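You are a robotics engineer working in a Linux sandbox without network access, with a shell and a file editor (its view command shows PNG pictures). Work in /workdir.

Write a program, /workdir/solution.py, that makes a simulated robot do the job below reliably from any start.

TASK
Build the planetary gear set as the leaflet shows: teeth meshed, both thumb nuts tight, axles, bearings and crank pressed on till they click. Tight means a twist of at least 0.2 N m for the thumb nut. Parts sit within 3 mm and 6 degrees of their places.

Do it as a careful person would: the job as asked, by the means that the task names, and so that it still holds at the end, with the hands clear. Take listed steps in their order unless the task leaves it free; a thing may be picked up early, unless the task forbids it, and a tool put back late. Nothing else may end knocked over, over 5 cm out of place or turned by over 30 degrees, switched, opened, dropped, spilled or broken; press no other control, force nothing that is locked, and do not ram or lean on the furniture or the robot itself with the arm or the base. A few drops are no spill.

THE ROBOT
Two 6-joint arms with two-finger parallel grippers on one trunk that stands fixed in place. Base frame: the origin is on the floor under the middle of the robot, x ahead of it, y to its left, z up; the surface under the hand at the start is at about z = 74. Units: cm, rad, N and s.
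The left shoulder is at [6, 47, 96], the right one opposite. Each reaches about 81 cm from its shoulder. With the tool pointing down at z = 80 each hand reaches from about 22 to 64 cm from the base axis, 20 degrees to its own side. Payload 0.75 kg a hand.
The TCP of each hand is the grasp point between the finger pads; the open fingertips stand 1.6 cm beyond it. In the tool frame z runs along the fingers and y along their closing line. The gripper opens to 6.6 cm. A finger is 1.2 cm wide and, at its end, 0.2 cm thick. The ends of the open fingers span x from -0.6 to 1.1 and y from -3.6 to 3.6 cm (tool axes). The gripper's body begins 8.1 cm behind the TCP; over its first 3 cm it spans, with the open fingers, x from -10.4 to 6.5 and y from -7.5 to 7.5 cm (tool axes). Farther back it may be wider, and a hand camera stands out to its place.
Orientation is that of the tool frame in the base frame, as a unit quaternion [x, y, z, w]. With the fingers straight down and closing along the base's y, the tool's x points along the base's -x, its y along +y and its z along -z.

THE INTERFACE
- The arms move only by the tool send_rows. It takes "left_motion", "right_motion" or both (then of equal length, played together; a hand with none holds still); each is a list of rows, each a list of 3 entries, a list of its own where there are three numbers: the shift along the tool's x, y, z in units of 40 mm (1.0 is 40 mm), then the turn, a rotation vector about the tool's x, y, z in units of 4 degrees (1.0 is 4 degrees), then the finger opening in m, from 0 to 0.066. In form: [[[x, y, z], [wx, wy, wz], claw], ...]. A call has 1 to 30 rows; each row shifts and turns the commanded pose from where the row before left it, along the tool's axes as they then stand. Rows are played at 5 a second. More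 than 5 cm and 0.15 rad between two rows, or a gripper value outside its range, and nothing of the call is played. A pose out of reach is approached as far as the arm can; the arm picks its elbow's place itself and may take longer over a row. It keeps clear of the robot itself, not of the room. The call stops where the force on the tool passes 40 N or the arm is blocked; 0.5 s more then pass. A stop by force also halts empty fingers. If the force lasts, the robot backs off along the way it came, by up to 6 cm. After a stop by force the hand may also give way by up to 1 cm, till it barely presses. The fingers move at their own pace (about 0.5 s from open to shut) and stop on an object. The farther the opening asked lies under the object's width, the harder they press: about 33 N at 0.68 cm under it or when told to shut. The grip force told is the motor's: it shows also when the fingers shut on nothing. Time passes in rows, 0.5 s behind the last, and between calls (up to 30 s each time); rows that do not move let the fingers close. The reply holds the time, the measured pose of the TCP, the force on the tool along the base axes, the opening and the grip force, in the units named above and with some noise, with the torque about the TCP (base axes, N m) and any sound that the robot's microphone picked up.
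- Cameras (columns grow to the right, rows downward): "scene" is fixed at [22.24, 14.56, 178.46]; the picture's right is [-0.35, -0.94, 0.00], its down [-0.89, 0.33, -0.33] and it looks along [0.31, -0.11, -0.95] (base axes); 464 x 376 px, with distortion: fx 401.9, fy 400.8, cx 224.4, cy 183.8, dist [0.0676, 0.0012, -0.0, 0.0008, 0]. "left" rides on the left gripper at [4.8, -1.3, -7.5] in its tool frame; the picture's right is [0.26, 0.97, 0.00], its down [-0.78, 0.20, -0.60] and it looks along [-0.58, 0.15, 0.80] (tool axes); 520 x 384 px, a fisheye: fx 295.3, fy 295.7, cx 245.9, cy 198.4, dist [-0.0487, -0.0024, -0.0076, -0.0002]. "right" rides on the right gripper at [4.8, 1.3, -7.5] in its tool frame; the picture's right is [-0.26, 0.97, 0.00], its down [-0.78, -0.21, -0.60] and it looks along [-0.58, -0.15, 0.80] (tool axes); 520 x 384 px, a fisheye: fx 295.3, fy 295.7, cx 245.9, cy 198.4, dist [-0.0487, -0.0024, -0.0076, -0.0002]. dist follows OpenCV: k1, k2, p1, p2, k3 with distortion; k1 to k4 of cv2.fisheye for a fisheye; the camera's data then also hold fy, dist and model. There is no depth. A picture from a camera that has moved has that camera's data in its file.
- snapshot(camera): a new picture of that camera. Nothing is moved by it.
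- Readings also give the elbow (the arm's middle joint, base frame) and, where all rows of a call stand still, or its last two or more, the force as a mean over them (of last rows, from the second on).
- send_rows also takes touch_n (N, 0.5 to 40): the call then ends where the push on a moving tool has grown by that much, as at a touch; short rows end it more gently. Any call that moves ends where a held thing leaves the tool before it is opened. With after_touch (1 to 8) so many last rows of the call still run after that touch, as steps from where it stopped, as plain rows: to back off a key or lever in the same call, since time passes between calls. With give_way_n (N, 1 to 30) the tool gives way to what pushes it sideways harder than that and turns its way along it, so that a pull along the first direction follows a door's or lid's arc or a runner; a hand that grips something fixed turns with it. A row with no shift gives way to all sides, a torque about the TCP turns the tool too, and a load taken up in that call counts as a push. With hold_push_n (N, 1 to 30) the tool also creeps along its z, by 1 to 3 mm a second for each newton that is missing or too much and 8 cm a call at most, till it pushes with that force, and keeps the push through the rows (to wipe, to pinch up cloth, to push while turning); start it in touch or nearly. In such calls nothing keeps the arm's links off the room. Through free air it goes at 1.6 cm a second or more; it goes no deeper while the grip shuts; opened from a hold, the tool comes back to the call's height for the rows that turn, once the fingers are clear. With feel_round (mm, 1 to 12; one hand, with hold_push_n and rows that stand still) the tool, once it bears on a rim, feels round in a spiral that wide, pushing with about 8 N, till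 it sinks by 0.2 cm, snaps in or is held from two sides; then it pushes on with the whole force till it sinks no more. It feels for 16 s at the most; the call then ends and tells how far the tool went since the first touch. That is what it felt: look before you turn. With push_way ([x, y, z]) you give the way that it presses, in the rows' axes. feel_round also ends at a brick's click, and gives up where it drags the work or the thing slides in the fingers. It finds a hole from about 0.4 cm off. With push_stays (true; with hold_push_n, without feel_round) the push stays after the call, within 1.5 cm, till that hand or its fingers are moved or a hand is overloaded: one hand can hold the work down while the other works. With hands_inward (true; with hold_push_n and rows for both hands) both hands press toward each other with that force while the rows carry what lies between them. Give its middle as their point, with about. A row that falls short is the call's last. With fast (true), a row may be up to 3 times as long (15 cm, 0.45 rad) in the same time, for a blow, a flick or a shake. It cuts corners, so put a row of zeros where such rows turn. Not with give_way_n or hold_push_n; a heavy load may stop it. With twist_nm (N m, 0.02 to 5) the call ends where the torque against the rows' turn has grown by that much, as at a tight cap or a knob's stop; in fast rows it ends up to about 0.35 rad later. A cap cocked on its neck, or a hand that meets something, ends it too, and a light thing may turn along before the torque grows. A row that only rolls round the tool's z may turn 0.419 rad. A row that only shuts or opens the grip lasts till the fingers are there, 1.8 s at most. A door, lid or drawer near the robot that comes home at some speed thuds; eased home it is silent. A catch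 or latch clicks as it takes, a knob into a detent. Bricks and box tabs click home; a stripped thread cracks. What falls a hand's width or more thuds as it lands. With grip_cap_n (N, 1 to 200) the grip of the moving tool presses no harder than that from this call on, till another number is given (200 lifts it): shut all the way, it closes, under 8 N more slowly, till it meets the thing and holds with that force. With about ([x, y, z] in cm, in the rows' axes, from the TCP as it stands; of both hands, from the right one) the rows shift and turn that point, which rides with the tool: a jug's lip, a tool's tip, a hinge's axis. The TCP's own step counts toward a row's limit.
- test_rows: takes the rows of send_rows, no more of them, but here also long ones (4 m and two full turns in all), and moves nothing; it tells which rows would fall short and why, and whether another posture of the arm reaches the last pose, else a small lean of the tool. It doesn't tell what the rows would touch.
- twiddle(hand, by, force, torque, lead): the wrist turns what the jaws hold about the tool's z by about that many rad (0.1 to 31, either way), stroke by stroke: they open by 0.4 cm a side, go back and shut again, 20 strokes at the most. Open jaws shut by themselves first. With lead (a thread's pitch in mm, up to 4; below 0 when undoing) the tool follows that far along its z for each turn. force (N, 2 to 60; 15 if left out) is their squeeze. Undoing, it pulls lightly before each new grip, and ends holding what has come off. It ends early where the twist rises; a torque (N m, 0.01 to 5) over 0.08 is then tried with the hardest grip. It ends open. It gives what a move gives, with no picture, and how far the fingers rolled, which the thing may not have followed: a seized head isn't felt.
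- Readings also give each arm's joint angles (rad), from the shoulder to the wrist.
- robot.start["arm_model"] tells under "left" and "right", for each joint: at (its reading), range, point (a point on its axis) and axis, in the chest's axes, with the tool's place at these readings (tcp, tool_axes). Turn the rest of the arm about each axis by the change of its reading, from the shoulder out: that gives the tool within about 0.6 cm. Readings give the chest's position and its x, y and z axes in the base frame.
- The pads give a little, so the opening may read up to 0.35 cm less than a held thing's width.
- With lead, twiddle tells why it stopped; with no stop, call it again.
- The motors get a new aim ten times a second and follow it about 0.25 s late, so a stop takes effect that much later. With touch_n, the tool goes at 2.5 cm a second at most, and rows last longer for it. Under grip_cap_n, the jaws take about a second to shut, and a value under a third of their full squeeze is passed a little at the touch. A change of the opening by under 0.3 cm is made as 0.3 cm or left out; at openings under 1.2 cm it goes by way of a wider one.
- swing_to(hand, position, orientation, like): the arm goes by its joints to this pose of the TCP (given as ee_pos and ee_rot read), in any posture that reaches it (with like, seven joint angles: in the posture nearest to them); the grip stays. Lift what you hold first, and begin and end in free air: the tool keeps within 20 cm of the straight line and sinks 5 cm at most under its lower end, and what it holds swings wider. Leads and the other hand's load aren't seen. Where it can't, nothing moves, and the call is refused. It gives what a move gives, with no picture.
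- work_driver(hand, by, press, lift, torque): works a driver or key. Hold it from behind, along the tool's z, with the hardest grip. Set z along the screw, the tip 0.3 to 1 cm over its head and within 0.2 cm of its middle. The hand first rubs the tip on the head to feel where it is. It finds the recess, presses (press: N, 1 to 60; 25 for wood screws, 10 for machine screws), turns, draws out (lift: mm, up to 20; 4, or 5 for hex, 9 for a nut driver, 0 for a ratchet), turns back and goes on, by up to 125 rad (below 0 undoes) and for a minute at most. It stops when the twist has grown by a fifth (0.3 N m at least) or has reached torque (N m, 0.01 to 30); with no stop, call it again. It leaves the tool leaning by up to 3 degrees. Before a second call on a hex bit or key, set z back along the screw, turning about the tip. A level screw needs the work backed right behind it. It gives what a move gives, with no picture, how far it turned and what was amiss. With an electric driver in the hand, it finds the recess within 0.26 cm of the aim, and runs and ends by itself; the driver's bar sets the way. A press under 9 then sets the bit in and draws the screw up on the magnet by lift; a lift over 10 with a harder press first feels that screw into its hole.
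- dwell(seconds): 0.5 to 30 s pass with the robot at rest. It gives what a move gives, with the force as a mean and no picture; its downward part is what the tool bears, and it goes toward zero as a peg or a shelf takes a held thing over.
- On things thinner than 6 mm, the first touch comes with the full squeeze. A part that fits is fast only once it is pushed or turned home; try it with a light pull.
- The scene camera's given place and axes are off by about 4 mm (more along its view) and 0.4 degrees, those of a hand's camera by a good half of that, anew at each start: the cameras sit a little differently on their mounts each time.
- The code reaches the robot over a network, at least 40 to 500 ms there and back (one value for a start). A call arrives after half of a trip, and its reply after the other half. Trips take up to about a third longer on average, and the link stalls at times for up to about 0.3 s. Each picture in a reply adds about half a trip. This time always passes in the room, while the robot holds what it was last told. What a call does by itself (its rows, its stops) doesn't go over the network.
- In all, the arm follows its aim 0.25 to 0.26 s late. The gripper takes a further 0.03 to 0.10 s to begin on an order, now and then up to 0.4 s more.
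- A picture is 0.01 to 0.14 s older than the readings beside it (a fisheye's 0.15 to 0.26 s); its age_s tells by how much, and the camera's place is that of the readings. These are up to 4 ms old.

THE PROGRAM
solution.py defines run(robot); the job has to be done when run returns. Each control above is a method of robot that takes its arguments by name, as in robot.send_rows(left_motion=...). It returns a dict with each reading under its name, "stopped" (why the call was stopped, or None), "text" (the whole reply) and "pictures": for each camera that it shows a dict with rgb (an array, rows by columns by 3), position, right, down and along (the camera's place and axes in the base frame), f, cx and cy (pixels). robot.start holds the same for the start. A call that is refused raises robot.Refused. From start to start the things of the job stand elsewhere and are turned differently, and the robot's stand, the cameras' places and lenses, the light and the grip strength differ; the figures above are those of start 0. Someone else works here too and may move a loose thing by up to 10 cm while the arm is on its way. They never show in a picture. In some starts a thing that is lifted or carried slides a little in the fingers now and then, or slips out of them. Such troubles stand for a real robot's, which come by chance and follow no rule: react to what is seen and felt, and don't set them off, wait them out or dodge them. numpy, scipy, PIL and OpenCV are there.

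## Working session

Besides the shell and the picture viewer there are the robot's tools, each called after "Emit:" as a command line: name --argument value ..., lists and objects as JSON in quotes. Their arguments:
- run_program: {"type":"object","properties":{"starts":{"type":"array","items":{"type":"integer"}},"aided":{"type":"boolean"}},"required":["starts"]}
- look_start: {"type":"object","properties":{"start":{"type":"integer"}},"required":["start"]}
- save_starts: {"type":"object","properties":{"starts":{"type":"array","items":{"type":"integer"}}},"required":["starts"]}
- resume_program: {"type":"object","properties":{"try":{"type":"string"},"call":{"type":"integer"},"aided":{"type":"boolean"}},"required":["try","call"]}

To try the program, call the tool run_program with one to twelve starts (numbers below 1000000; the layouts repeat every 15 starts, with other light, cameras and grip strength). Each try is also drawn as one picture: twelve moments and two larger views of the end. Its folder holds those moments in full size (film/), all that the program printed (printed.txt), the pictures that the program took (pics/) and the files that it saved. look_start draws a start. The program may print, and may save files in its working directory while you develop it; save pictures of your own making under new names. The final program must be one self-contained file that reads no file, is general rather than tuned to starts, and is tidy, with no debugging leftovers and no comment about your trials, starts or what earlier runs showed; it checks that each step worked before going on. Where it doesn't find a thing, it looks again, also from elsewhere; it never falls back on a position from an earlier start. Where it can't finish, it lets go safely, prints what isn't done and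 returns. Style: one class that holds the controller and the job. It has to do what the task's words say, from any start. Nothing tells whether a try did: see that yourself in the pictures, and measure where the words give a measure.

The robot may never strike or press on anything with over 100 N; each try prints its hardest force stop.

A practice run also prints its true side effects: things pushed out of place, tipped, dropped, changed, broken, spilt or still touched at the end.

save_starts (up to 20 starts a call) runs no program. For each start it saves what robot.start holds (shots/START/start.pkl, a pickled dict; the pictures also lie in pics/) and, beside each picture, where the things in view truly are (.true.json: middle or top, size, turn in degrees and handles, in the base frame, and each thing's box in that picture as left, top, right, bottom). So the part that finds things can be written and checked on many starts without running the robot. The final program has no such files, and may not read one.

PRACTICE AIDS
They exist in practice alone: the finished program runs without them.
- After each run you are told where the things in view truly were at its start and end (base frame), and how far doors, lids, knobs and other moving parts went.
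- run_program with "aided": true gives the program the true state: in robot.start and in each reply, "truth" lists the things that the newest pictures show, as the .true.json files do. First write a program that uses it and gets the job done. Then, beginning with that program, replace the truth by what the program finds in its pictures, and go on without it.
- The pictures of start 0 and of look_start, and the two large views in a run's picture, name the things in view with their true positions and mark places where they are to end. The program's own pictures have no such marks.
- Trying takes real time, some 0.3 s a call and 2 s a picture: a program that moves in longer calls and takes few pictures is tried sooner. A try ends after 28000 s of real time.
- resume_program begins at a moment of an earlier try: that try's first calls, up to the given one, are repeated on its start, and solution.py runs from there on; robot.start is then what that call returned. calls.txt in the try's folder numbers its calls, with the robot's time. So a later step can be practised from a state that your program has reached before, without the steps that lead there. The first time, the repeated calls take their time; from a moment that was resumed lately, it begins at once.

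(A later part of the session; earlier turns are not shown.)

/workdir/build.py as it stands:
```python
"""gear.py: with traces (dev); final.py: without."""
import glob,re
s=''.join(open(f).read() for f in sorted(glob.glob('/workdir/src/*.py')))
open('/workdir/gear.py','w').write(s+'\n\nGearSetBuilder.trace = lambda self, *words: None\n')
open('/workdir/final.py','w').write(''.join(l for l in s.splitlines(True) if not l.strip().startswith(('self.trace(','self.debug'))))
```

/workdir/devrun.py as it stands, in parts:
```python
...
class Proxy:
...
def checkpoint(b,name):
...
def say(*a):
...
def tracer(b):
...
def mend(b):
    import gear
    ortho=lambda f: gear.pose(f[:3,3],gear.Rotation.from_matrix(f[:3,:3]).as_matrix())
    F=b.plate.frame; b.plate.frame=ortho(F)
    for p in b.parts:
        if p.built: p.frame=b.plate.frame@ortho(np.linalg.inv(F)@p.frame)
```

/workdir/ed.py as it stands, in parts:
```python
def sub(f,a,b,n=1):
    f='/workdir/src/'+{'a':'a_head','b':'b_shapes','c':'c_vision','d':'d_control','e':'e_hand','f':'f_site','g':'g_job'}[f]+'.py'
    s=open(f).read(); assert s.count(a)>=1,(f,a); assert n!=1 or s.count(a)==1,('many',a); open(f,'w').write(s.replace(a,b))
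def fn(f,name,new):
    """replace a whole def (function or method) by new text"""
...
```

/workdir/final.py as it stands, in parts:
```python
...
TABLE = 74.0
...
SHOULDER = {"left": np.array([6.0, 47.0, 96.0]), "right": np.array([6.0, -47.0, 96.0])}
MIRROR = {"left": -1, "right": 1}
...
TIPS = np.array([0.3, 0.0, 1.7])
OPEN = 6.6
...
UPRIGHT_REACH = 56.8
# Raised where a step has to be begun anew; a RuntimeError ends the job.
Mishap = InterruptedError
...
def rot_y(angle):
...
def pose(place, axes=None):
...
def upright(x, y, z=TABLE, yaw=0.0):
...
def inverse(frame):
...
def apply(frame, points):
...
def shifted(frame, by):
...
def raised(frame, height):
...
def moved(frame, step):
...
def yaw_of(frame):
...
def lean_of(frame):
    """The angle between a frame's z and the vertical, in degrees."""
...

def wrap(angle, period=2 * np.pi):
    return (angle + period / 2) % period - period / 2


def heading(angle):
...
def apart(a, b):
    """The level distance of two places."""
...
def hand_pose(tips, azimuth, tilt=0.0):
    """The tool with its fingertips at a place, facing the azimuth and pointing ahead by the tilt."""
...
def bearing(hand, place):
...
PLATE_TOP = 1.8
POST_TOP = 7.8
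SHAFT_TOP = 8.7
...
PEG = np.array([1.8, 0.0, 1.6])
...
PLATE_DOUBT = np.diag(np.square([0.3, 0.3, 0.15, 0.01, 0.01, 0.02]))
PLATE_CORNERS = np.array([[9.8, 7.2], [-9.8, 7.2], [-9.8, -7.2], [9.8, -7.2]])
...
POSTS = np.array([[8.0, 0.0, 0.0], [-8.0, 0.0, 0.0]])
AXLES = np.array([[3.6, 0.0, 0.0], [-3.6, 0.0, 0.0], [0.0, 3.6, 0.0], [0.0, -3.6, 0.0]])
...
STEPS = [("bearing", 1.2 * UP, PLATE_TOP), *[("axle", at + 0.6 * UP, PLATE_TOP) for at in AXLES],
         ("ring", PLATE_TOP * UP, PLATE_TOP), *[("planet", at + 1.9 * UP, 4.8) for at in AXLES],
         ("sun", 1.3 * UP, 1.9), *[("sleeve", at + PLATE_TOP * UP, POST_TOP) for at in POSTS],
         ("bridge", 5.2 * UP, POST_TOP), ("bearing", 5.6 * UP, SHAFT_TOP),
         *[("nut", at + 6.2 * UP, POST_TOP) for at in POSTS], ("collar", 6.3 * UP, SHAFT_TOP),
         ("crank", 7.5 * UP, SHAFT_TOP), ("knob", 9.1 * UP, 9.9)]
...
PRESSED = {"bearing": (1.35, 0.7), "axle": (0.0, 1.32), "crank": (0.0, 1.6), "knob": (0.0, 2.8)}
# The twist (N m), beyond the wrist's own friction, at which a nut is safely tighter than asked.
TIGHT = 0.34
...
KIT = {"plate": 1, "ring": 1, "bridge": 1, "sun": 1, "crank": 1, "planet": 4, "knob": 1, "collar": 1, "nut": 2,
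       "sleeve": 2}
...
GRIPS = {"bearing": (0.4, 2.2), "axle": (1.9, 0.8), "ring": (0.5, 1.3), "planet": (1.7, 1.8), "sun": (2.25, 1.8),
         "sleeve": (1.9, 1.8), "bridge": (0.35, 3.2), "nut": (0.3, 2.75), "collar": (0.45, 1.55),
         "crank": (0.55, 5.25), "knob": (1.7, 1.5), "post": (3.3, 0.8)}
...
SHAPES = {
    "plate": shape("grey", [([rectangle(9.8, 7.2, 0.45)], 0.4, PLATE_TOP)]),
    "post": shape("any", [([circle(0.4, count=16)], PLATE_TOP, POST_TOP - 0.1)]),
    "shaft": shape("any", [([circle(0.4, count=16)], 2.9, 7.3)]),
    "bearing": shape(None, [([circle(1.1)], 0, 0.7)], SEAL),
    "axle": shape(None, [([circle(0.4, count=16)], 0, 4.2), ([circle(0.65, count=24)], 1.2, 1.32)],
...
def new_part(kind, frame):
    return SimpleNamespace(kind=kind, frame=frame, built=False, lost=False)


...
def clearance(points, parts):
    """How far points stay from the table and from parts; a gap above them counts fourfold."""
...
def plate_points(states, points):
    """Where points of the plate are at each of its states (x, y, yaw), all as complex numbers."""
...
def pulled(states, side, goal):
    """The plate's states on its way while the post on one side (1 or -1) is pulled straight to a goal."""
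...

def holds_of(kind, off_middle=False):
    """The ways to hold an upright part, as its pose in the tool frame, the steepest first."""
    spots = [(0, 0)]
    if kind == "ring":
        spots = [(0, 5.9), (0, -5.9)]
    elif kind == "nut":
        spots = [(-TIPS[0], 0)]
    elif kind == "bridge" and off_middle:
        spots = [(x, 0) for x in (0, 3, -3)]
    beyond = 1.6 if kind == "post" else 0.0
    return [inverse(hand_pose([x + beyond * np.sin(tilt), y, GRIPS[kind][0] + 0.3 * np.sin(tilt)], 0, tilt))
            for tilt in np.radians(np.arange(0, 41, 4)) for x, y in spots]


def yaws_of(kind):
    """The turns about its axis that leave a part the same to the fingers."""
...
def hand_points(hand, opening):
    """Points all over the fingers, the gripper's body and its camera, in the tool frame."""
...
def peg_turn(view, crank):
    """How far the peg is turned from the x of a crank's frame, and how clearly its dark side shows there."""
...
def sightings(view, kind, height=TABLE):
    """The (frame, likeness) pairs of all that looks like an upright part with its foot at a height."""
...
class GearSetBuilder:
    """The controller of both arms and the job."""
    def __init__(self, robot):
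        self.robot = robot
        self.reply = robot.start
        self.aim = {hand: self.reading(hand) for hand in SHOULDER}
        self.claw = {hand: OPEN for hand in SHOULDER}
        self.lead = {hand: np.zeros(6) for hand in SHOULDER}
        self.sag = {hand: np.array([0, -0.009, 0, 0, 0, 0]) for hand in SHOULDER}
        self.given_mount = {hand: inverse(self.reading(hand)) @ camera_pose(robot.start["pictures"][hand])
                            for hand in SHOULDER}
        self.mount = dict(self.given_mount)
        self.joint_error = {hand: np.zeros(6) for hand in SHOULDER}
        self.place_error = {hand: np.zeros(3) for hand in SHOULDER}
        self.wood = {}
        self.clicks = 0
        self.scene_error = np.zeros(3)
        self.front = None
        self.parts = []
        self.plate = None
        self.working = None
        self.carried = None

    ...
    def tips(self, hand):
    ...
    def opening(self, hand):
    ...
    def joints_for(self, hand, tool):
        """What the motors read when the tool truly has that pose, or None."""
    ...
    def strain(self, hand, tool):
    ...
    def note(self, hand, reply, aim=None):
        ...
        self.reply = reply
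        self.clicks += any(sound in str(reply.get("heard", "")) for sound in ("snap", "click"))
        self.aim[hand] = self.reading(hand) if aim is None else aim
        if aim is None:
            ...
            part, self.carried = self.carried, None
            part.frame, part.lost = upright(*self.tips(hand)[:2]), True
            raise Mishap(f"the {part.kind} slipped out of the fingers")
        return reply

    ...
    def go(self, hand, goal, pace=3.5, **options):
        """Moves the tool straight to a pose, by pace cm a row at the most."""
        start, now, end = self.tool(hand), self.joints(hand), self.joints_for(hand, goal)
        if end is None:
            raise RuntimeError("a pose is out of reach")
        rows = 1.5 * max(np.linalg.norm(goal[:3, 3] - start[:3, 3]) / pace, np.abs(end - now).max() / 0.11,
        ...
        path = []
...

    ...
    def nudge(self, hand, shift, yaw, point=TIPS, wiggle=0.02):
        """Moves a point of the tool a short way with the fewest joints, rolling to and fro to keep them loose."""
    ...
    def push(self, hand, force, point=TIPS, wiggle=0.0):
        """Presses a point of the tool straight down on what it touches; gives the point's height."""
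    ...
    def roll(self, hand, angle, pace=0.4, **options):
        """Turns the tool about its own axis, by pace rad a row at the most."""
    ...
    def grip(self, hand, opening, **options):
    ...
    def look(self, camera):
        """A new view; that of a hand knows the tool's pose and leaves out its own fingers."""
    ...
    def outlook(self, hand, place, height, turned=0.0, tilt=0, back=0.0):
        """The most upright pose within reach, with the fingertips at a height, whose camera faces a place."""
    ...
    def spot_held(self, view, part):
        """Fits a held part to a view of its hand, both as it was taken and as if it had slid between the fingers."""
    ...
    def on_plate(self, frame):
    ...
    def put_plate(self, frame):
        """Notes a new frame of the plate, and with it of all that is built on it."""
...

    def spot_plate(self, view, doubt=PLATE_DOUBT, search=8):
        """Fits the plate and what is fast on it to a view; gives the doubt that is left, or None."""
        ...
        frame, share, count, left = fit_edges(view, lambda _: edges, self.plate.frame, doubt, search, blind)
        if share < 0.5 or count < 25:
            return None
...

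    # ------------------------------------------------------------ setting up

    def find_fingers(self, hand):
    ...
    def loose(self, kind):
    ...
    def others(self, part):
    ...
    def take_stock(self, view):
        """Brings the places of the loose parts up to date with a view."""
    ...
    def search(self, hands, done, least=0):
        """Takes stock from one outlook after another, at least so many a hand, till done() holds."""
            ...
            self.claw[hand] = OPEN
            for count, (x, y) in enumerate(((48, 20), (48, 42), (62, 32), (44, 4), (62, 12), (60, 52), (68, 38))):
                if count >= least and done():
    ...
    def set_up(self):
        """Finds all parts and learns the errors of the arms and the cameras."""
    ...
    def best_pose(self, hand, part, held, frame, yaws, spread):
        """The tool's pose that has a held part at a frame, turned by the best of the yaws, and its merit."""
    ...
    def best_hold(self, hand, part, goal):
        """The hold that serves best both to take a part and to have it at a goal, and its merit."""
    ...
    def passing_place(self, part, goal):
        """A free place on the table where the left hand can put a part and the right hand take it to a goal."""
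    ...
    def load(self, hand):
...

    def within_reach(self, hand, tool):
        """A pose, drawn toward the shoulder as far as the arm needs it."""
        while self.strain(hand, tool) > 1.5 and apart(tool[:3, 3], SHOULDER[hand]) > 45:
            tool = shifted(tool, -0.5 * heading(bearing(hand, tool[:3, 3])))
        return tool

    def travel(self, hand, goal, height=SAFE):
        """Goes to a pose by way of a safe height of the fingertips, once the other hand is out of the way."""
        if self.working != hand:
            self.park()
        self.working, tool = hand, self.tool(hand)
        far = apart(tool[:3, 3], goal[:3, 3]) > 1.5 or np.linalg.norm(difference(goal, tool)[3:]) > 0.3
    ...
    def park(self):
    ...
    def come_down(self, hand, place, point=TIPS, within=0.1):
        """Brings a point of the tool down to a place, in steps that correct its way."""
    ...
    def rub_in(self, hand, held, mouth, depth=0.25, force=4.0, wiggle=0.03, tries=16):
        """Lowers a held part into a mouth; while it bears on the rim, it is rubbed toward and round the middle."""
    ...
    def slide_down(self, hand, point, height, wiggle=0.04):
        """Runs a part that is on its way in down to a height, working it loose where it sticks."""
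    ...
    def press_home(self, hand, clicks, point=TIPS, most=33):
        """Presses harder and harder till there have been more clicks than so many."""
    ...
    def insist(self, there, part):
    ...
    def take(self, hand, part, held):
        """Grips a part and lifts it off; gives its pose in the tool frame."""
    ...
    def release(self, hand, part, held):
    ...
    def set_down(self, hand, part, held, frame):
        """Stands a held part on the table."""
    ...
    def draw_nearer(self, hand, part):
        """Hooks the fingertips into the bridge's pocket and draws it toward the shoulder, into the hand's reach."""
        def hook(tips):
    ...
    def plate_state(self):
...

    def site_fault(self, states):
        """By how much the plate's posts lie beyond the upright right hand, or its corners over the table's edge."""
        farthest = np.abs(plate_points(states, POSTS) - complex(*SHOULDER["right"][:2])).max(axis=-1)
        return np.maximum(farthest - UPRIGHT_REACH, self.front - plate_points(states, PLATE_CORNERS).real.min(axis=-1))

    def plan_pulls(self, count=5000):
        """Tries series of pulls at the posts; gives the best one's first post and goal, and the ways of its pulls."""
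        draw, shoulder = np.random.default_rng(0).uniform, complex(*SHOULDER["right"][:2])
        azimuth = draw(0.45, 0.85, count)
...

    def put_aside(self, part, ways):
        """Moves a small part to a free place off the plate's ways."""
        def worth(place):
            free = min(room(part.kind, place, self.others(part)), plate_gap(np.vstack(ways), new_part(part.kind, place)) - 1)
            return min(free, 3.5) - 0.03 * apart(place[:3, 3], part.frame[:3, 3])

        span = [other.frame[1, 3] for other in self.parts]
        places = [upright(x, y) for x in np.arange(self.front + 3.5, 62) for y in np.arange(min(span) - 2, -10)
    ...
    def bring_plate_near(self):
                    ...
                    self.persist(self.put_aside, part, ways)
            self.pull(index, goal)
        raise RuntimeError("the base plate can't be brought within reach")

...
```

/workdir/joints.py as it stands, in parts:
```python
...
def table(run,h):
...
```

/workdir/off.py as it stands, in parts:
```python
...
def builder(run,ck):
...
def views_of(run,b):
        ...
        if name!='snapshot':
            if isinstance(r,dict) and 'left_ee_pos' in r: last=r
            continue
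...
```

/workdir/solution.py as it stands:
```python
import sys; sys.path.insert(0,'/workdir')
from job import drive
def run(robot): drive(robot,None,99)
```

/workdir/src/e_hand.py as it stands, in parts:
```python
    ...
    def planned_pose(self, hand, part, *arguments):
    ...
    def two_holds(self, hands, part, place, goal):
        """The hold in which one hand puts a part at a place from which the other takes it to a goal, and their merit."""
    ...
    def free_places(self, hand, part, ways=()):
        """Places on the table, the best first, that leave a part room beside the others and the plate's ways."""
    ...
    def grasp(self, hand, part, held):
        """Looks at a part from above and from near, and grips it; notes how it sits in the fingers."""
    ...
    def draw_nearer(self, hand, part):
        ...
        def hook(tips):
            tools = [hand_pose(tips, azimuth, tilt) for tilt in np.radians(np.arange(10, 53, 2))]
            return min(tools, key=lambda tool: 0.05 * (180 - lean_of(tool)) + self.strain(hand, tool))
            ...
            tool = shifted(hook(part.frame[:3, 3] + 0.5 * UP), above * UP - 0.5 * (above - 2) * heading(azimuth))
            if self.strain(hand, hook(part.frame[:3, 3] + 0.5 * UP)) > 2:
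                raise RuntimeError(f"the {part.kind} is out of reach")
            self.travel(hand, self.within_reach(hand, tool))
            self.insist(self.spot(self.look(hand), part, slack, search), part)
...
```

```bash
cd /workdir && cat > e2.py <<'EOF'
from ed import *
fn('e','within_reach','''
    def within_reach(self, hand, tool):
        """A pose, drawn toward the shoulder and set steeper as far as the arm needs it."""
        for _ in range(60):
            joints = self.joints_for(hand, tool)
            if joints is None or joints[2] < 0.53:
                tool = shifted(tool, -0.3 * heading(bearing(hand, tool[:3, 3])))
            elif joints[4] < 0.2 or abs(joints[3]) > 1.7:
                tool = moved(tool, np.r_[np.zeros(3), 0.04 * np.cross(UP, tool[:3, 2])])
        return tool
''')
sub('e','np.radians(np.arange(10, 53, 2))','np.radians(np.arange(48, 9, -2))')
sub('e','''            if self.strain(hand, hook(part.frame[:3, 3] + 0.5 * UP)) > 2:
                raise RuntimeError(f"the {part.kind} is out of reach")
''','')
sub('a','''# Raised where''','''# How much wider than a part the fingers open to take it, and to leave it.
TAKING, LEAVING = 1.8, 1.0
# A part that leans by more degrees than this has to be turned up.
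TOPPLED = 50
# Raised where''')
sub('a','''def wrap(''','''def levelled(frame):
    return upright(*frame[:3, 3], yaw_of(frame))


def wrap(''')
sub('b','built=False, lost=False)','built=False, lost=False, held=None)')
fn('b','holds_of','''
def holds_of(kind, tilt, off_middle):
    """The ways to hold a part with the fingers at a tilt to its axis, as its pose in the tool frame."""
    spots, height = [(0, 0)], GRIPS[kind][0] + 0.3 * abs(np.sin(tilt))
    if kind == "ring":
        spots = [(0, 5.9), (0, -5.9)]
    elif kind == "post":
        spots = [(1.6 * np.sin(tilt), 0)]
    elif kind == "bridge" and off_middle:
        spots = [(x, 0) for x in (0, 3, -3)]
    elif abs(tilt) > np.radians(41):
        spots = [(min(0.2 * GRIPS[kind][1], 0.4) * np.sin(tilt), 0)]
    elif kind == "nut":
        spots = [(-TIPS[0], 0)]
    return [inverse(hand_pose([x, y, height], 0, tilt)) for x, y in spots]


def nearest_turn(part, frame, standing):
    """A part's frame, turned about its own axis as near to another frame as leaves it the same to the fingers."""
    own = levelled(part.frame) if standing else part.frame
    yaw = yaw_of(inverse(own) @ frame)
    return own @ upright(0, 0, 0, yaw - wrap(yaw, np.pi) if part.kind == "bridge" else yaw)


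def surface_of(kind):
    """The corners of a part's solids."""
    return np.vstack([np.c_[lines[0], np.full(len(lines[0]), z)] for lines, *ends in SHAPES[kind]["solids"] for z in ends])


def resting(kind, frame):
    """A part's frame, lowered or raised till the part touches the table."""
    if lean_of(frame) < 4:
        return raised(frame, TABLE - frame[2, 3])
    return raised(frame, TABLE - apply(frame, surface_of(kind))[:, 2].min())
''')
sub('d','self.clicks = 0','self.clicked = False')
sub('d','self.clicks += any(','self.clicked |= any(')
sub('d','part.frame, part.lost = upright(*self.tips(hand)[:2]), True','part.frame, part.lost = self.tool(hand) @ part.held, True')
sub('d','''        if end is None:
            raise''','''        if end is None or abs(end[3]) > 2:
            raise''')
sub('d','def spot_plate(self, view, doubt=PLATE_DOUBT, search=8):','def spot_plate(self, view, doubt=PLATE_DOUBT, search=8, least=0.5):')
sub('d','if share < 0.5 or count < 25:','if share < least or count < 25:')
sub('d','''    # ------------------------------------------------------------ setting up
''','''    def trace_plate(self, view):
        """Finds the plate in a view though it was turned or moved; tells whether it did."""
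        last = self.plate.frame
        seen = [upright(*frame[:3, 3], yaw_of(last) + wrap(yaw_of(frame) - yaw_of(last), np.pi))
                for frame, likeness in sightings(view, "plate")[:1] if likeness > 0.2]
        for turned in (0, 0.12, -0.12, 0.24, -0.24, 0.36, -0.36):
            for guess in [last, *seen]:
                self.put_plate(guess @ upright(0, 0, 0, turned))
                if self.spot_plate(view, np.diag(np.square([1.5, 1.5, 0.15, 0.01, 0.01, 0.1])), 40, 0.62) is not None:
                    return True
        self.put_plate(last)
        return False

    def measure_plate(self, view, doubt=PLATE_DOUBT):
        """Fits the plate to a view; gives the doubt that is left."""
        left = self.spot_plate(view, doubt)
        if left is None:
            left = self.spot_plate(view, 16 * doubt, 30, 0.6)
        self.insist(left is not None, self.plate)
        return left

    def level_plate(self):
        self.put_plate(upright(*self.plate.frame[:2, 3], TABLE, yaw_of(self.plate.frame)))

    # ------------------------------------------------------------ setting up
''')
fn('f','site_fault','''
    def site_fault(self, states):
        """By how much the plate's seats lie beyond the upright right hand, or its corners over the table's edge."""
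        posts, axles = (np.abs(plate_points(states, seats) - complex(*SHOULDER["right"][:2])).max(axis=-1)
                        for seats in (POSTS, AXLES))
        return np.maximum(np.maximum(posts, axles - 1.2) - UPRIGHT_REACH,
                          self.front - plate_points(states, PLATE_CORNERS).real.min(axis=-1))
''')
fn('f','put_aside','''
    def put_aside(self, part, ways):
        """Moves a small part to a free place off the plate's ways."""
        place = self.free_places("right", part, ways)[0]
        self.fetch(part, place)
        self.set_down("right", part, place)
''')
fn('f','pull','''
    def pull(self, plate, index, goal):
        """Draws the plate over the table by one of its posts."""
        hand, post = "right", new_part("post", plate.frame @ pose(POSTS[index]))
        end = upright(goal.real, goal.imag, TABLE, yaw_of(post.frame))
        held = self.best_hold(hand, post, end)[0]
        if held is None:
            raise RuntimeError("the base plate is out of reach")
        self.claw[hand] = 3.0
        tool = self.planned_pose(hand, post, held, post.frame, TAKING)
        self.travel(hand, raised(tool, POST_TOP + 1 - GRIPS["post"][0]))
        self.measure_plate(self.look(hand))
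        spot = apply(plate.frame, POSTS[index])
        tool = shifted(tool, spot - post.frame[:3, 3])
        self.go(hand, raised(tool, 1.0), pace=1.5)
        self.come_down(hand, apply(tool, TIPS), within=0.2)
        if abs(self.grip(hand, 0) - GRIPS["post"][1]) < 0.4:
            self.go(hand, shifted(self.tool(hand), (end[:3, 3] - spot) * [1, 1, 0]), pace=0.8, free=False, rest=1)
            self.trace("pulled", self.tips(hand) - end[:3, 3], self.reply[hand + "_force"])
            reached = (self.tool(hand) @ held)[:2, 3] @ [1, 1j]
            x, y, yaw = pulled(self.plate_state()[None], 1 - 2 * index, reached)[0, -1]
            self.put_plate(upright(x, y, TABLE, yaw))
            self.push(hand, 0)
        self.grip(hand, 3.0)
        self.go(hand, raised(self.tool(hand), 6), pace=1.5)
        self.claw[hand] = OPEN
        self.take_stock(self.find_plate())
        self.trace("plate", self.plate_state() * [1, 1, 57.3], self.site_fault(self.plate_state()))
''')
sub('f','            self.pull(index, goal)\n','            self.persist(self.pull, self.plate, index, goal)\n')
EOF
python3 e2.py && cat > src/g_job.py <<'EOF'


    # ------------------------------------------------------------ mounting

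    def built(self, kind):
        return [part for part in self.parts if part.kind == kind and part.built]

    def fitting_yaws(self, kind, seat):
        """The turns on the plate at which a part fits; a gear's teeth must face the gaps of those that are there."""
        if kind not in ("planet", "sun"):
            return np.array(yaws_of(kind))
        phases = []
        for other in self.built("ring" if kind == "planet" else "planet"):
            frame = self.on_plate(other.frame)
            toward = np.angle((seat[:2] - frame[:2, 3]) @ [1, 1j])
            phases.append(toward + 3 * (yaw_of(frame) + np.pi / 36 - toward) if kind == "planet"
                          else 2 * toward - yaw_of(frame) - np.pi / 12)
        self.trace("phases", np.degrees(wrap(np.array(phases), np.pi / 6)))
        return (np.angle(np.exp(12j * np.array(phases)).sum()) + 2 * np.pi * np.arange(12)) / 12

    def lay_anew(self, hand, part, goal):
        """Lays a toppled part on a free place, pointing so that it can be turned up from there."""
        lean = np.radians(lean_of(part.frame) if 80 < lean_of(part.frame) < 130 else 90)
        places = [resting(part.kind, place @ upright(0, 0, 0, azimuth) @ pose(np.zeros(3), rot_y(lean)))
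                  for place in self.free_places(hand, part)[:9:8] for azimuth in np.radians(np.arange(0, 360, 30))]
        place, held, merit = max(((place, *self.two_holds((hand, hand), part, place, goal)) for place in places),
                                 key=lambda option: option[2])
        self.trace("lay anew", part.kind, merit, place[:3, 3], place[:3, 2])
        self.take(hand, part, held)
        self.set_down(hand, part, place)

    def turn_up(self, part, goal):
        """Takes a toppled part a step nearer to standing; one that can't stand by itself is kept in the hand."""
        hand = min(SHOULDER, key=lambda hand: apart(part.frame[:3, 3], SHOULDER[hand]) - 4 * MIRROR[hand])
        goal = goal if part.kind in ("axle", "sun") else self.free_places(hand, part)[0]
        held, merit = self.best_hold(hand, part, goal)
        self.trace("turn up", part.kind, merit)
        if merit < 0.5:
            return self.lay_anew(hand, part, goal)
        self.take(hand, part, held)
        if part.kind not in ("axle", "sun"):
            self.set_down(hand, part, goal)

    def fetch(self, part, goal):
        """Gets a part into the right hand; the left hand first passes over one that lies beyond it."""
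        for _ in range(6):
            if self.carried:
                return
            if lean_of(part.frame) > TOPPLED:
                self.turn_up(part, goal)
                continue
            held, merit = self.best_hold("right", part, goal)
            self.trace("fetch", part.kind, merit)
            if merit > 3 or (held is not None and apart(part.frame[:3, 3], SHOULDER["right"]) < apart(part.frame[:3, 3], SHOULDER["left"])):
                self.take("right", part, held)
                continue
            place, held, merit = self.passing_place(part, goal)
            self.trace("pass", part.kind, merit)
            if place is not None:
                self.take("left", part, held)
                self.set_down("left", part, place)
            elif part.kind == "bridge":
                self.draw_nearer("left", part)
        if not self.carried:
            raise RuntimeError(f"the {part.kind} is out of reach")

    def hover(self, part, seat, height):
        """Holds a part at a height over its seat and measures it there with the plate."""
        hand, doubt = "right", PLATE_DOUBT
        self.level_plate()
        tool = self.planned_pose(hand, part, part.held, self.plate.frame @ pose(seat), LEAVING, self.fitting_yaws(part.kind, seat))
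        tool = raised(tool, height - seat[2])
        beside = [shifted(tool, (5 * tool[:3, 0] + aside * tool[:3, 1]) * [1, 1, 0]) for aside in (6, -6)]
        for stand in [self.within_reach(hand, stand) for stand in beside] if part.kind == "bridge" else [tool]:
            self.travel(hand, stand)
            view = self.look(hand)
            part.frame = view["tool"] @ part.held
            doubt = self.measure_plate(view, doubt) + PLATE_DOUBT / 100
        self.spot_held(view, part)
        part.held = inverse(view["tool"]) @ part.frame
        for other in self.built({"planet": "ring", "sun": "planet"}.get(part.kind)):
            self.spot(view, other, 0.2 if other.kind == "ring" else 0.1, 4, rise=0.02)

    def lay_ring(self, part, seat):
        """Lowers the ring between the posts and the axles onto the plate, and slides it to the middle."""
        hand = "right"
        for height in (POST_TOP + 1.2, PLATE_TOP + 1.0):
            self.hover(part, seat, height)
        place, point = apply(self.plate.frame, seat), part.held[:3, 3]
        self.come_down(hand, place, point)
        sag = self.sag[hand]
        self.push(hand, 3, point)
        for _ in range(8):
            miss = place - apply(self.tool(hand), point)
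            self.trace("lay", 10 * miss, self.reply[hand + "_force"])
            if np.hypot(*miss[:2]) < 0.08 and (miss[2] > -0.06 or self.load(hand) > 3):
                break
            self.nudge(hand, np.r_[miss[:2], -0.08 * (self.load(hand) < 3)], 0, point, 0.008)
        self.sag[hand] = sag

    def insert(self, part, seat, mouth):
        """Starts a held part into its mouth and runs it down."""
        hand, kind = "right", part.kind
        over = {"sun": 4.0, "bridge": SHAFT_TOP}.get(kind, mouth) + 1.2
        wiggle = 0.01 if kind == "bridge" else 0.03
        for _ in range(4):
            self.hover(part, seat, over)
            held, point, yaw = part.held, part.held[:3, 3], yaw_of(self.on_plate(part.frame))
            keyed = kind in ("planet", "sun", "bridge")
            line = self.plate.frame @ upright(*seat[:2], 0, yaw + keyed * min(wrap(self.fitting_yaws(kind, seat) - yaw), key=abs))
            if keyed or lean_of(self.on_plate(part.frame)) > 2.5:
                self.go(hand, line @ pose((mouth + (1.9 if kind == "bridge" else 0.8)) * UP) @ inverse(held), pace=1)
            if kind == "bridge":
                self.come_down(hand, apply(line, (SHAFT_TOP + 0.2) * UP), point)
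            end = {"bearing": seat[2] - np.clip(point[2] - 1.85, 0.1, 0.5), "nut": mouth - 0.8}.get(kind, seat[2])
            shallow = mouth - end < 0.7
            depth = min(0.2, mouth - end) if shallow else 0.4 if kind in ("sun", "bridge") else 0.3
            entered = self.rub_in(hand, held, line @ pose(mouth * UP), depth, 3 if kind == "bridge" else 4, wiggle)
            self.trace("entered", kind, entered)
            if entered and (shallow or self.slide_down(hand, point, apply(line, end * UP)[2], 1.3 * wiggle) < (0.9 if kind in PRESSED else 0.4)):
                return
            self.push(hand, 0, point)
            self.go(hand, raised(self.tool(hand), apply(line, over * UP)[2] - apply(self.tool(hand), point)[2]),
                    pace=0.6, free=False)
        raise RuntimeError(f"the {kind} doesn't go onto its seat")

    def screw_down(self, nut, seat):
        """Runs a held nut down its post in strokes of the wrist, pulls it tight and lets it go."""
        hand, point, turned, frictions = "right", nut.held[2, 3] * UP, 0.0, [0.04]
        self.carried = None
        for stroke in range(16):
            start = self.joints(hand)[5]
            stopped = self.roll(hand, 2.4 - start, pace=0.3, twist_nm=0.15)["stopped"]
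            turned += self.joints(hand)[5] - start
            self.trace("stroke", turned, self.on_plate(self.tool(hand) @ pose(point))[:3, 3] * 10, self.reply[hand + "_force"], 100 * self.reply[hand + "_ft_torque"][2])
            nut.fast = bool(stopped) and self.tighten(point, TIGHT + max(np.median(frictions), 0.03))
            if nut.fast:
                break
            frictions.append(self.reply[hand + "_ft_torque"][2])
            if stroke == 0 or stopped:
                self.push(hand, 0, point)
            self.grip(hand, 3.8)
            self.roll(hand, -2.4 - self.joints(hand)[5])
            for _ in range(2):
                miss = apply(self.plate.frame, seat + max(0.7 - 0.02 * turned, 0.2) * UP) - apply(self.tool(hand), point)
                if np.hypot(*miss[:2]) > 0.12 or abs(miss[2]) > 0.25:
                    self.nudge(hand, miss, 0, point)
            if abs(self.grip(hand, 0) - GRIPS["nut"][1]) > 0.5:
                break
        self.release(hand, nut)

    def tighten(self, point, twist):
        """Turns a nut on in small steps, pressing the plate down so that it stays; tells whether it got tight."""
        hand = "right"
        self.push(hand, 10, point)
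        for _ in range(12):
            self.roll(hand, 0.05, rest=2)
            self.trace("tight", 100 * self.reply[hand + "_ft_torque"][2], self.reply[hand + "_force"])
            if self.reply[hand + "_ft_torque"][2] > twist:
                self.push(hand, 0, point)
                return True
        return False

    def press_on(self, part, seat):
        """Presses a part that stands in its mouth home with upright fingertips; an axle is pressed on its flange."""
        hand, (opening, height) = "right", PRESSED[part.kind]
        self.level_plate()
        face, over = seat + height * UP, SHAPES[part.kind]["height"] - height + 1.5
        yaws = [0, np.pi] if part.kind == "bearing" and self.built("bridge") else None
        tool = self.planned_pose(hand, part, inverse(hand_pose([0, 0, height + 0.5], 0)), self.plate.frame @ pose(seat),
                                 0, yaws, TABLE + face[2] + over + 0.5)
        self.claw[hand] = 2.0 if part.kind == "axle" else opening
        self.travel(hand, raised(tool, over))
        self.measure_plate(self.look(hand))
        self.go(hand, shifted(tool, apply(self.plate.frame, face + 1.2 * UP) - apply(tool, TIPS)), pace=0.7)
        self.come_down(hand, apply(self.plate.frame, face + 0.4 * UP))
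        if part.kind == "axle":
            self.grip(hand, opening)
        self.press_home(hand)
        self.trace("pressed", 10 * (self.tips(hand) - apply(self.plate.frame, face)), self.opening(hand))
        if part.kind == "axle":
            self.grip(hand, 2.0)
        self.go(hand, self.within_reach(hand, raised(self.tool(hand), over + 0.5)), pace=1, free=False)

    def inspect(self, part, seat):
        """Looks at a part on its seat; tells whether it shows there."""
        hand, place = "right", apply(self.plate.frame, seat)
        height = max(place[2] + SHAPES[part.kind]["height"] + 2.5, 85)
        self.go(hand, self.within_reach(hand, raised(self.tool(hand), max(height - self.tips(hand)[2], 0.1))))
        self.claw[hand] = OPEN
        for turned in (0, 0.6, -0.6):
            self.travel(hand, self.outlook(hand, place, height, turned), height)
            view = self.look(hand)
            part.frame = self.plate.frame @ upright(*seat, yaw_of(self.on_plate(part.frame)))
            self.measure_plate(view)
            part.frame = self.plate.frame @ upright(*seat, yaw_of(self.on_plate(part.frame)))
            if self.spot(view, part, 0.3 if part.kind == "ring" else 0.04, 6, rise=0.05 if part.kind == "ring" else 0.4):
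                self.trace("OFF", part.kind, 10 * (self.on_plate(part.frame)[:3, 3] - seat))
                return True
        return False

    def find_peg(self, crank):
        """Gives the foot of the crank's peg on the plate, as seen from its own side."""
        hand, top = "right", apply(crank.frame, PEG[2] * UP)
        azimuth = facing = bearing(hand, top)
        for attempt in range(4):
            self.travel(hand, hand_pose(top + 2 * UP - 5 * heading(azimuth), azimuth))
            view = self.look(hand)
            self.measure_plate(view)
            angle, score = peg_turn(view, crank.frame)
            self.trace("peg", np.degrees(wrap(angle)), score)
            crank.frame = crank.frame @ upright(0, 0, 0, angle)
            if attempt and abs(wrap(angle)) < 0.15:
                return apply(self.on_plate(crank.frame), PEG)
            azimuth = facing + np.clip(wrap(yaw_of(crank.frame) + np.pi - facing), -1.7, 1.7) + 0.2 * attempt
        raise RuntimeError("the crank's peg isn't to be seen")

    def sits(self, part, seat, above):
        """Whether a part that isn't held stands over its seat, no more than so much above it."""
        frame = self.on_plate(part.frame)
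        return (part is not self.carried and lean_of(frame) < 10 and frame[2, 3] < seat[2] + above
                and apart(frame[:3, 3], seat) < (0.22 if part.kind == "ring" else 0.4))

    def mount(self, part, seat, mouth):
        """Fetches a part and puts it onto its seat, as far as that goes with it in the fingers."""
        hand, kind = "right", part.kind
        lowest = seat + (kind == "bearing") * 0.6 * UP
        self.fetch(part, self.plate.frame @ pose(lowest))
        self.clicked = False
        if kind == "ring":
            self.lay_ring(part, seat)
        else:
            self.insert(part, lowest, mouth)
        if kind == "nut":
            return self.screw_down(part, seat)
        if kind in PRESSED and kind != "bearing":
            self.press_home(hand, part.held[:3, 3], 17)
        elif kind in ("sun", "collar"):
            self.push(hand, 5, part.held[:3, 3])
            self.push(hand, 0, part.held[:3, 3])
        self.release(hand, part)
        part.frame = self.plate.frame @ upright(*seat, yaw_of(self.on_plate(part.frame)))

    def install(self, part, seat, mouth):
        """Brings a part onto its seat from wherever it is, makes it fast there, and checks it."""
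        kind = part.kind
        if not self.sits(part, seat, PLAY.get(kind, 0.45)):
            self.mount(part, seat, mouth)
        elif kind == "nut" and not part.fast:
            self.grasp("right", part, holds_of(kind, 0.0, False)[0])
            self.screw_down(part, seat)
        for _ in range(3):
            if kind in PRESSED and not self.clicked:
                self.press_on(part, seat)
        if kind in PRESSED and not self.clicked:
            part.lost = True
            raise Mishap(f"the {kind} hasn't clicked")
        if kind != "axle":
            self.insist(self.inspect(part, seat), part)
            if not self.sits(part, seat, 0.45) or (kind == "nut" and not part.fast):
                raise Mishap(f"the {kind} isn't home")
        at = np.r_[self.on_plate(part.frame)[:2, 3], seat[2]] if kind == "ring" else seat
        part.frame, part.built = self.plate.frame @ upright(*at, yaw_of(self.on_plate(part.frame))), True
EOF
cat > src/h_top.py <<'EOF'

    # ------------------------------------------------------------ the job

    def find_plate(self):
        """Looks for the plate where it was, and then all over the table; gives the view that shows it."""
        hand = "right"
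        for place, turned in [(self.plate.frame[:3, 3], turned) for turned in (0, 0.5, -0.5)] + [
                (np.array([x, -y, TABLE]), 0) for x, y in OUTLOOKS]:
            self.travel(hand, self.outlook(hand, place, 91, turned))
            view = self.look(hand)
            if self.trace_plate(view):
                self.spot_plate(view)
                self.level_plate()
                self.plate.lost = False
                return view
        raise RuntimeError("the base plate is nowhere to be seen")

    def find(self, part):
        """Looks for a lost part, first where it was and then all over the table."""
        hands = sorted(SHOULDER, key=lambda hand: apart(part.frame[:3, 3], SHOULDER[hand]))
        self.go(self.working, self.within_reach(self.working, raised(self.tool(self.working), 2)), pace=1)
        for turned in (0, 0.5, -0.5):
            if part.lost:
                self.travel(hands[0], self.outlook(hands[0], part.frame[:3, 3], 92, turned))
                self.claw[hands[0]] = OPEN
                view = self.look(hands[0])
                self.take_stock(view)
                if part.kind not in KIT:
                    part.lost = not self.spot(view, part, 1.0, 16)
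        if not self.search(hands, lambda: not part.lost):
            raise RuntimeError(f"the {part.kind} is nowhere to be seen")

    def persist(self, action, part, *arguments):
        """Does something with a part, and begins anew after each mishap."""
        for _ in range(7):
            try:
                if self.plate.lost:
                    self.find_plate()
                if part.lost:
                    self.find(part)
                return action(part, *arguments)
            except Mishap as mishap:
                print(f"Trying again: {mishap}.")
                self.trace("MISHAP", str(mishap))
        raise RuntimeError(f"the {part.kind} can't be handled")

    def do_step(self, kind, seat, mouth):
        if kind == "knob":
            seat = self.persist(self.find_peg, self.built("crank")[0])
        part = min(self.loose(kind), key=lambda part: apart(part.frame[:3, 3], SHOULDER["right"]))
        self.clicked = False
        self.persist(self.install, part, seat, mouth)

    def let_go(self):
        """Puts down what is still held and takes the hand clear."""
        hand, part = self.working, self.carried
        try:
            if part:
                self.set_down(hand, part, self.free_places(hand, part)[0])
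        except (Mishap, RuntimeError, self.robot.Refused) as trouble:
            print(f"The {part.kind} can't be put on the table: {trouble}.")
        try:
            if self.carried:
                self.release(hand, part)
            self.park()
        except (RuntimeError, self.robot.Refused) as trouble:
            print(f"The hand can't be taken clear: {trouble}.")

    def build(self):
        """Does the job, or as much of it as can be done."""
        steps = list(STEPS)
        try:
            self.set_up()
            self.bring_plate_near()
            while steps:
                self.do_step(*steps[0])
                steps.pop(0)
        except (RuntimeError, self.robot.Refused) as trouble:
            print(f"Stopping: {trouble}.")
        self.let_go()
        print("Not mounted: " + ", ".join(kind for kind, _, _ in steps) + "." if steps else "The gear set is built.")


def run(robot):
    GearSetBuilder(robot).build()
EOF
cat > e3.py <<'EOF'
from ed import *
sub('b','built=False, lost=False, held=None)','built=False, lost=False, fast=False, held=None)')
sub('b','# The twist (N m)','''# How far above its seat a part may stand that only needs to be pressed or screwed home.
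PLAY = {"bearing": 0.8, "axle": 0.9, "crank": 0.9, "knob": 0.8, "nut": 1.2}
# The twist (N m)''')
sub('a','UP = np','''# Places on the table that together show a hand its half of that area, with y counted toward its own side.
OUTLOOKS = ((48, 20), (48, 42), (62, 32), (44, 4), (62, 12), (60, 52), (68, 38))
UP = np''')
sub('d','enumerate(((48, 20), (48, 42), (62, 32), (44, 4), (62, 12), (60, 52), (68, 38)))','enumerate(OUTLOOKS)')
s=open('ed.py').read().replace("'g':'g_job'}","'g':'g_job','h':'h_top'}"); open('ed.py','w').write(s)
s=open('devrun.py').read()
s=s.replace("    F=b.plate.frame; b.plate","    b.clicked=False\n    for p in b.parts:\n        for k,v in vars(gear.new_part('',None)).items():\n            if not hasattr(p,k): setattr(p,k,v)\n    F=b.plate.frame; b.plate"); open('devrun.py','w').write(s)
EOF
python3 e3.py; python3 build.py; python3 -m pyflakes final.py 2>&1 | head; python3 - <<'EOF'
from off import *
import time
for run,ck,k in (('038_start14','3',4),('038_start11','3',4),('038_start6','2',3),('038_start4','3',4)):
    b=builder(run,ck); mend(b); kind,seat,mouth=STEPS[k]
    part=min(b.loose(kind),key=lambda p: apart(p.frame[:3,3],SHOULDER['right'])); t=time.time()
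    held,m=b.best_hold('right',part,b.plate.frame@pose(seat)); tool=b.planned_pose('right',part,held,part.frame,TAKING)
    sun=b.loose('sun')[0]
    sight=np.linspace(b.mount['right'][:3,3]-UP,TIPS-0.5*UP,16)
    print(run,round(m,2),180-lean_of(held),'sight',clearance(apply(tool,sight),b.others(part)),'hand',clearance(apply(tool,hand_points('right',2.6)),b.others(part)),time.time()-t, b.site_fault(b.plate_state()))
    print(b.best_pose('right',part,inverse(hand_pose([0,0,1.82],0)),b.plate.frame@pose(seat),0,None,74+1.92+4.38+.5)[1])
EOF
```

```text
python3.13: No module named pyflakes
038_start14 5.59 24.0 sight 0.9997079387906868 hand 0.8031326717771486 0.07988882064819336 -0.7473786978407375
7.985469316219941
038_start11 5.07 32.0 sight 0.9624285688222695 hand 0.9411748533051995 0.07478785514831543 -0.4716683593094615
7.993308964200815
038_start6 6.09 24.0 sight 3.10898547295188 hand 0.8890640809006375 0.1006925106048584 0.8298961224860335
6.494294645730933
038_start4 5.97 28.0 sight 2.2485102501410097 hand 1.6082040729428968 0.08083415031433105 0.5577846805327056
7.9883583354100605
```

```bash
cd /workdir && cat > dropdata.py <<'EOF'
import sys; sys.path.insert(0,'/workdir')
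from gear import *
from devrun import *
import traceback
def run(robot):
    b=GearSetBuilder(Proxy(robot)); tracer(b); rng=np.random.default_rng(int(robot.start['left_ee_pos'][0]*100))
    b.set_up(); b.bring_plate_near(); checkpoint(b,'site'); h='right'
    kinds=['axle','sleeve','bearing','nut','axle','knob','axle','collar','sleeve','bearing','nut','axle','sun','crank']
    for i,kind in enumerate(kinds):
        try:
            part=min([p for p in b.loose(kind) if p.held is None or not getattr(p,'dropped',0)],key=lambda p: apart(p.frame[:3,3],SHOULDER[h]))
            b.persist(b.fetch,part,b.plate.frame@pose(2.4*UP))
            mode=rng.choice(['plate','here','free'],p=[.35,.35,.3])
            tool=b.tool(h)
            if mode=='plate': tool=raised(b.best_pose(h,part,part.held,b.plate.frame@upright(rng.uniform(-5,5),rng.uniform(-4,4),3),1.0)[0],rng.uniform(0,2))
            elif mode=='free': tool=raised(b.best_pose(h,part,part.held,b.free_places(h,part)[0],1.0)[0],rng.uniform(2,4))
            else: tool=shifted(tool,[rng.uniform(-1,0),rng.uniform(-1,1),rng.uniform(0,2)])
            b.travel(h,tool)
            if kind in('sleeve','knob','nut','collar'): b.go(h,b.within_reach(h,moved(b.tool(h),np.r_[0,0,0,rng.uniform(.3,.7)*heading(bearing(h,tool[:3,3])+rng.choice([0,np.pi])+rng.uniform(-.5,.5))])))
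            part.frame=b.tool(h)@part.held; b.carried=None; part.lost=True; part.dropped=1
            b.grip(h,OPEN); b.go(h,b.within_reach(h,raised(b.tool(h),3)))
            n=[]
            for turned in (0,.7,-.7):
                b.travel(h,b.outlook(h,np.r_[part.frame[:2,3],75],89,turned)); b.look(h); n.append(b.robot.n)
            say('DROP',i,kind,mode,part.frame[:3,3],n); b.event=(b.parts.index(part) if 0 else [q is part for q in b.parts].index(True),n,mode); checkpoint(b,f'drop{i}')
        except Exception as e:
            say(traceback.format_exc()); print('skip',kind,repr(e)); b.carried=None; b.grip(h,OPEN)
    b.park(); b.look('scene')
EOF
echo "import sys; sys.path.insert(0,'/workdir')
from dropdata import run" > solution.py; python3 -c "import solution"
```

```text
(no output)
```

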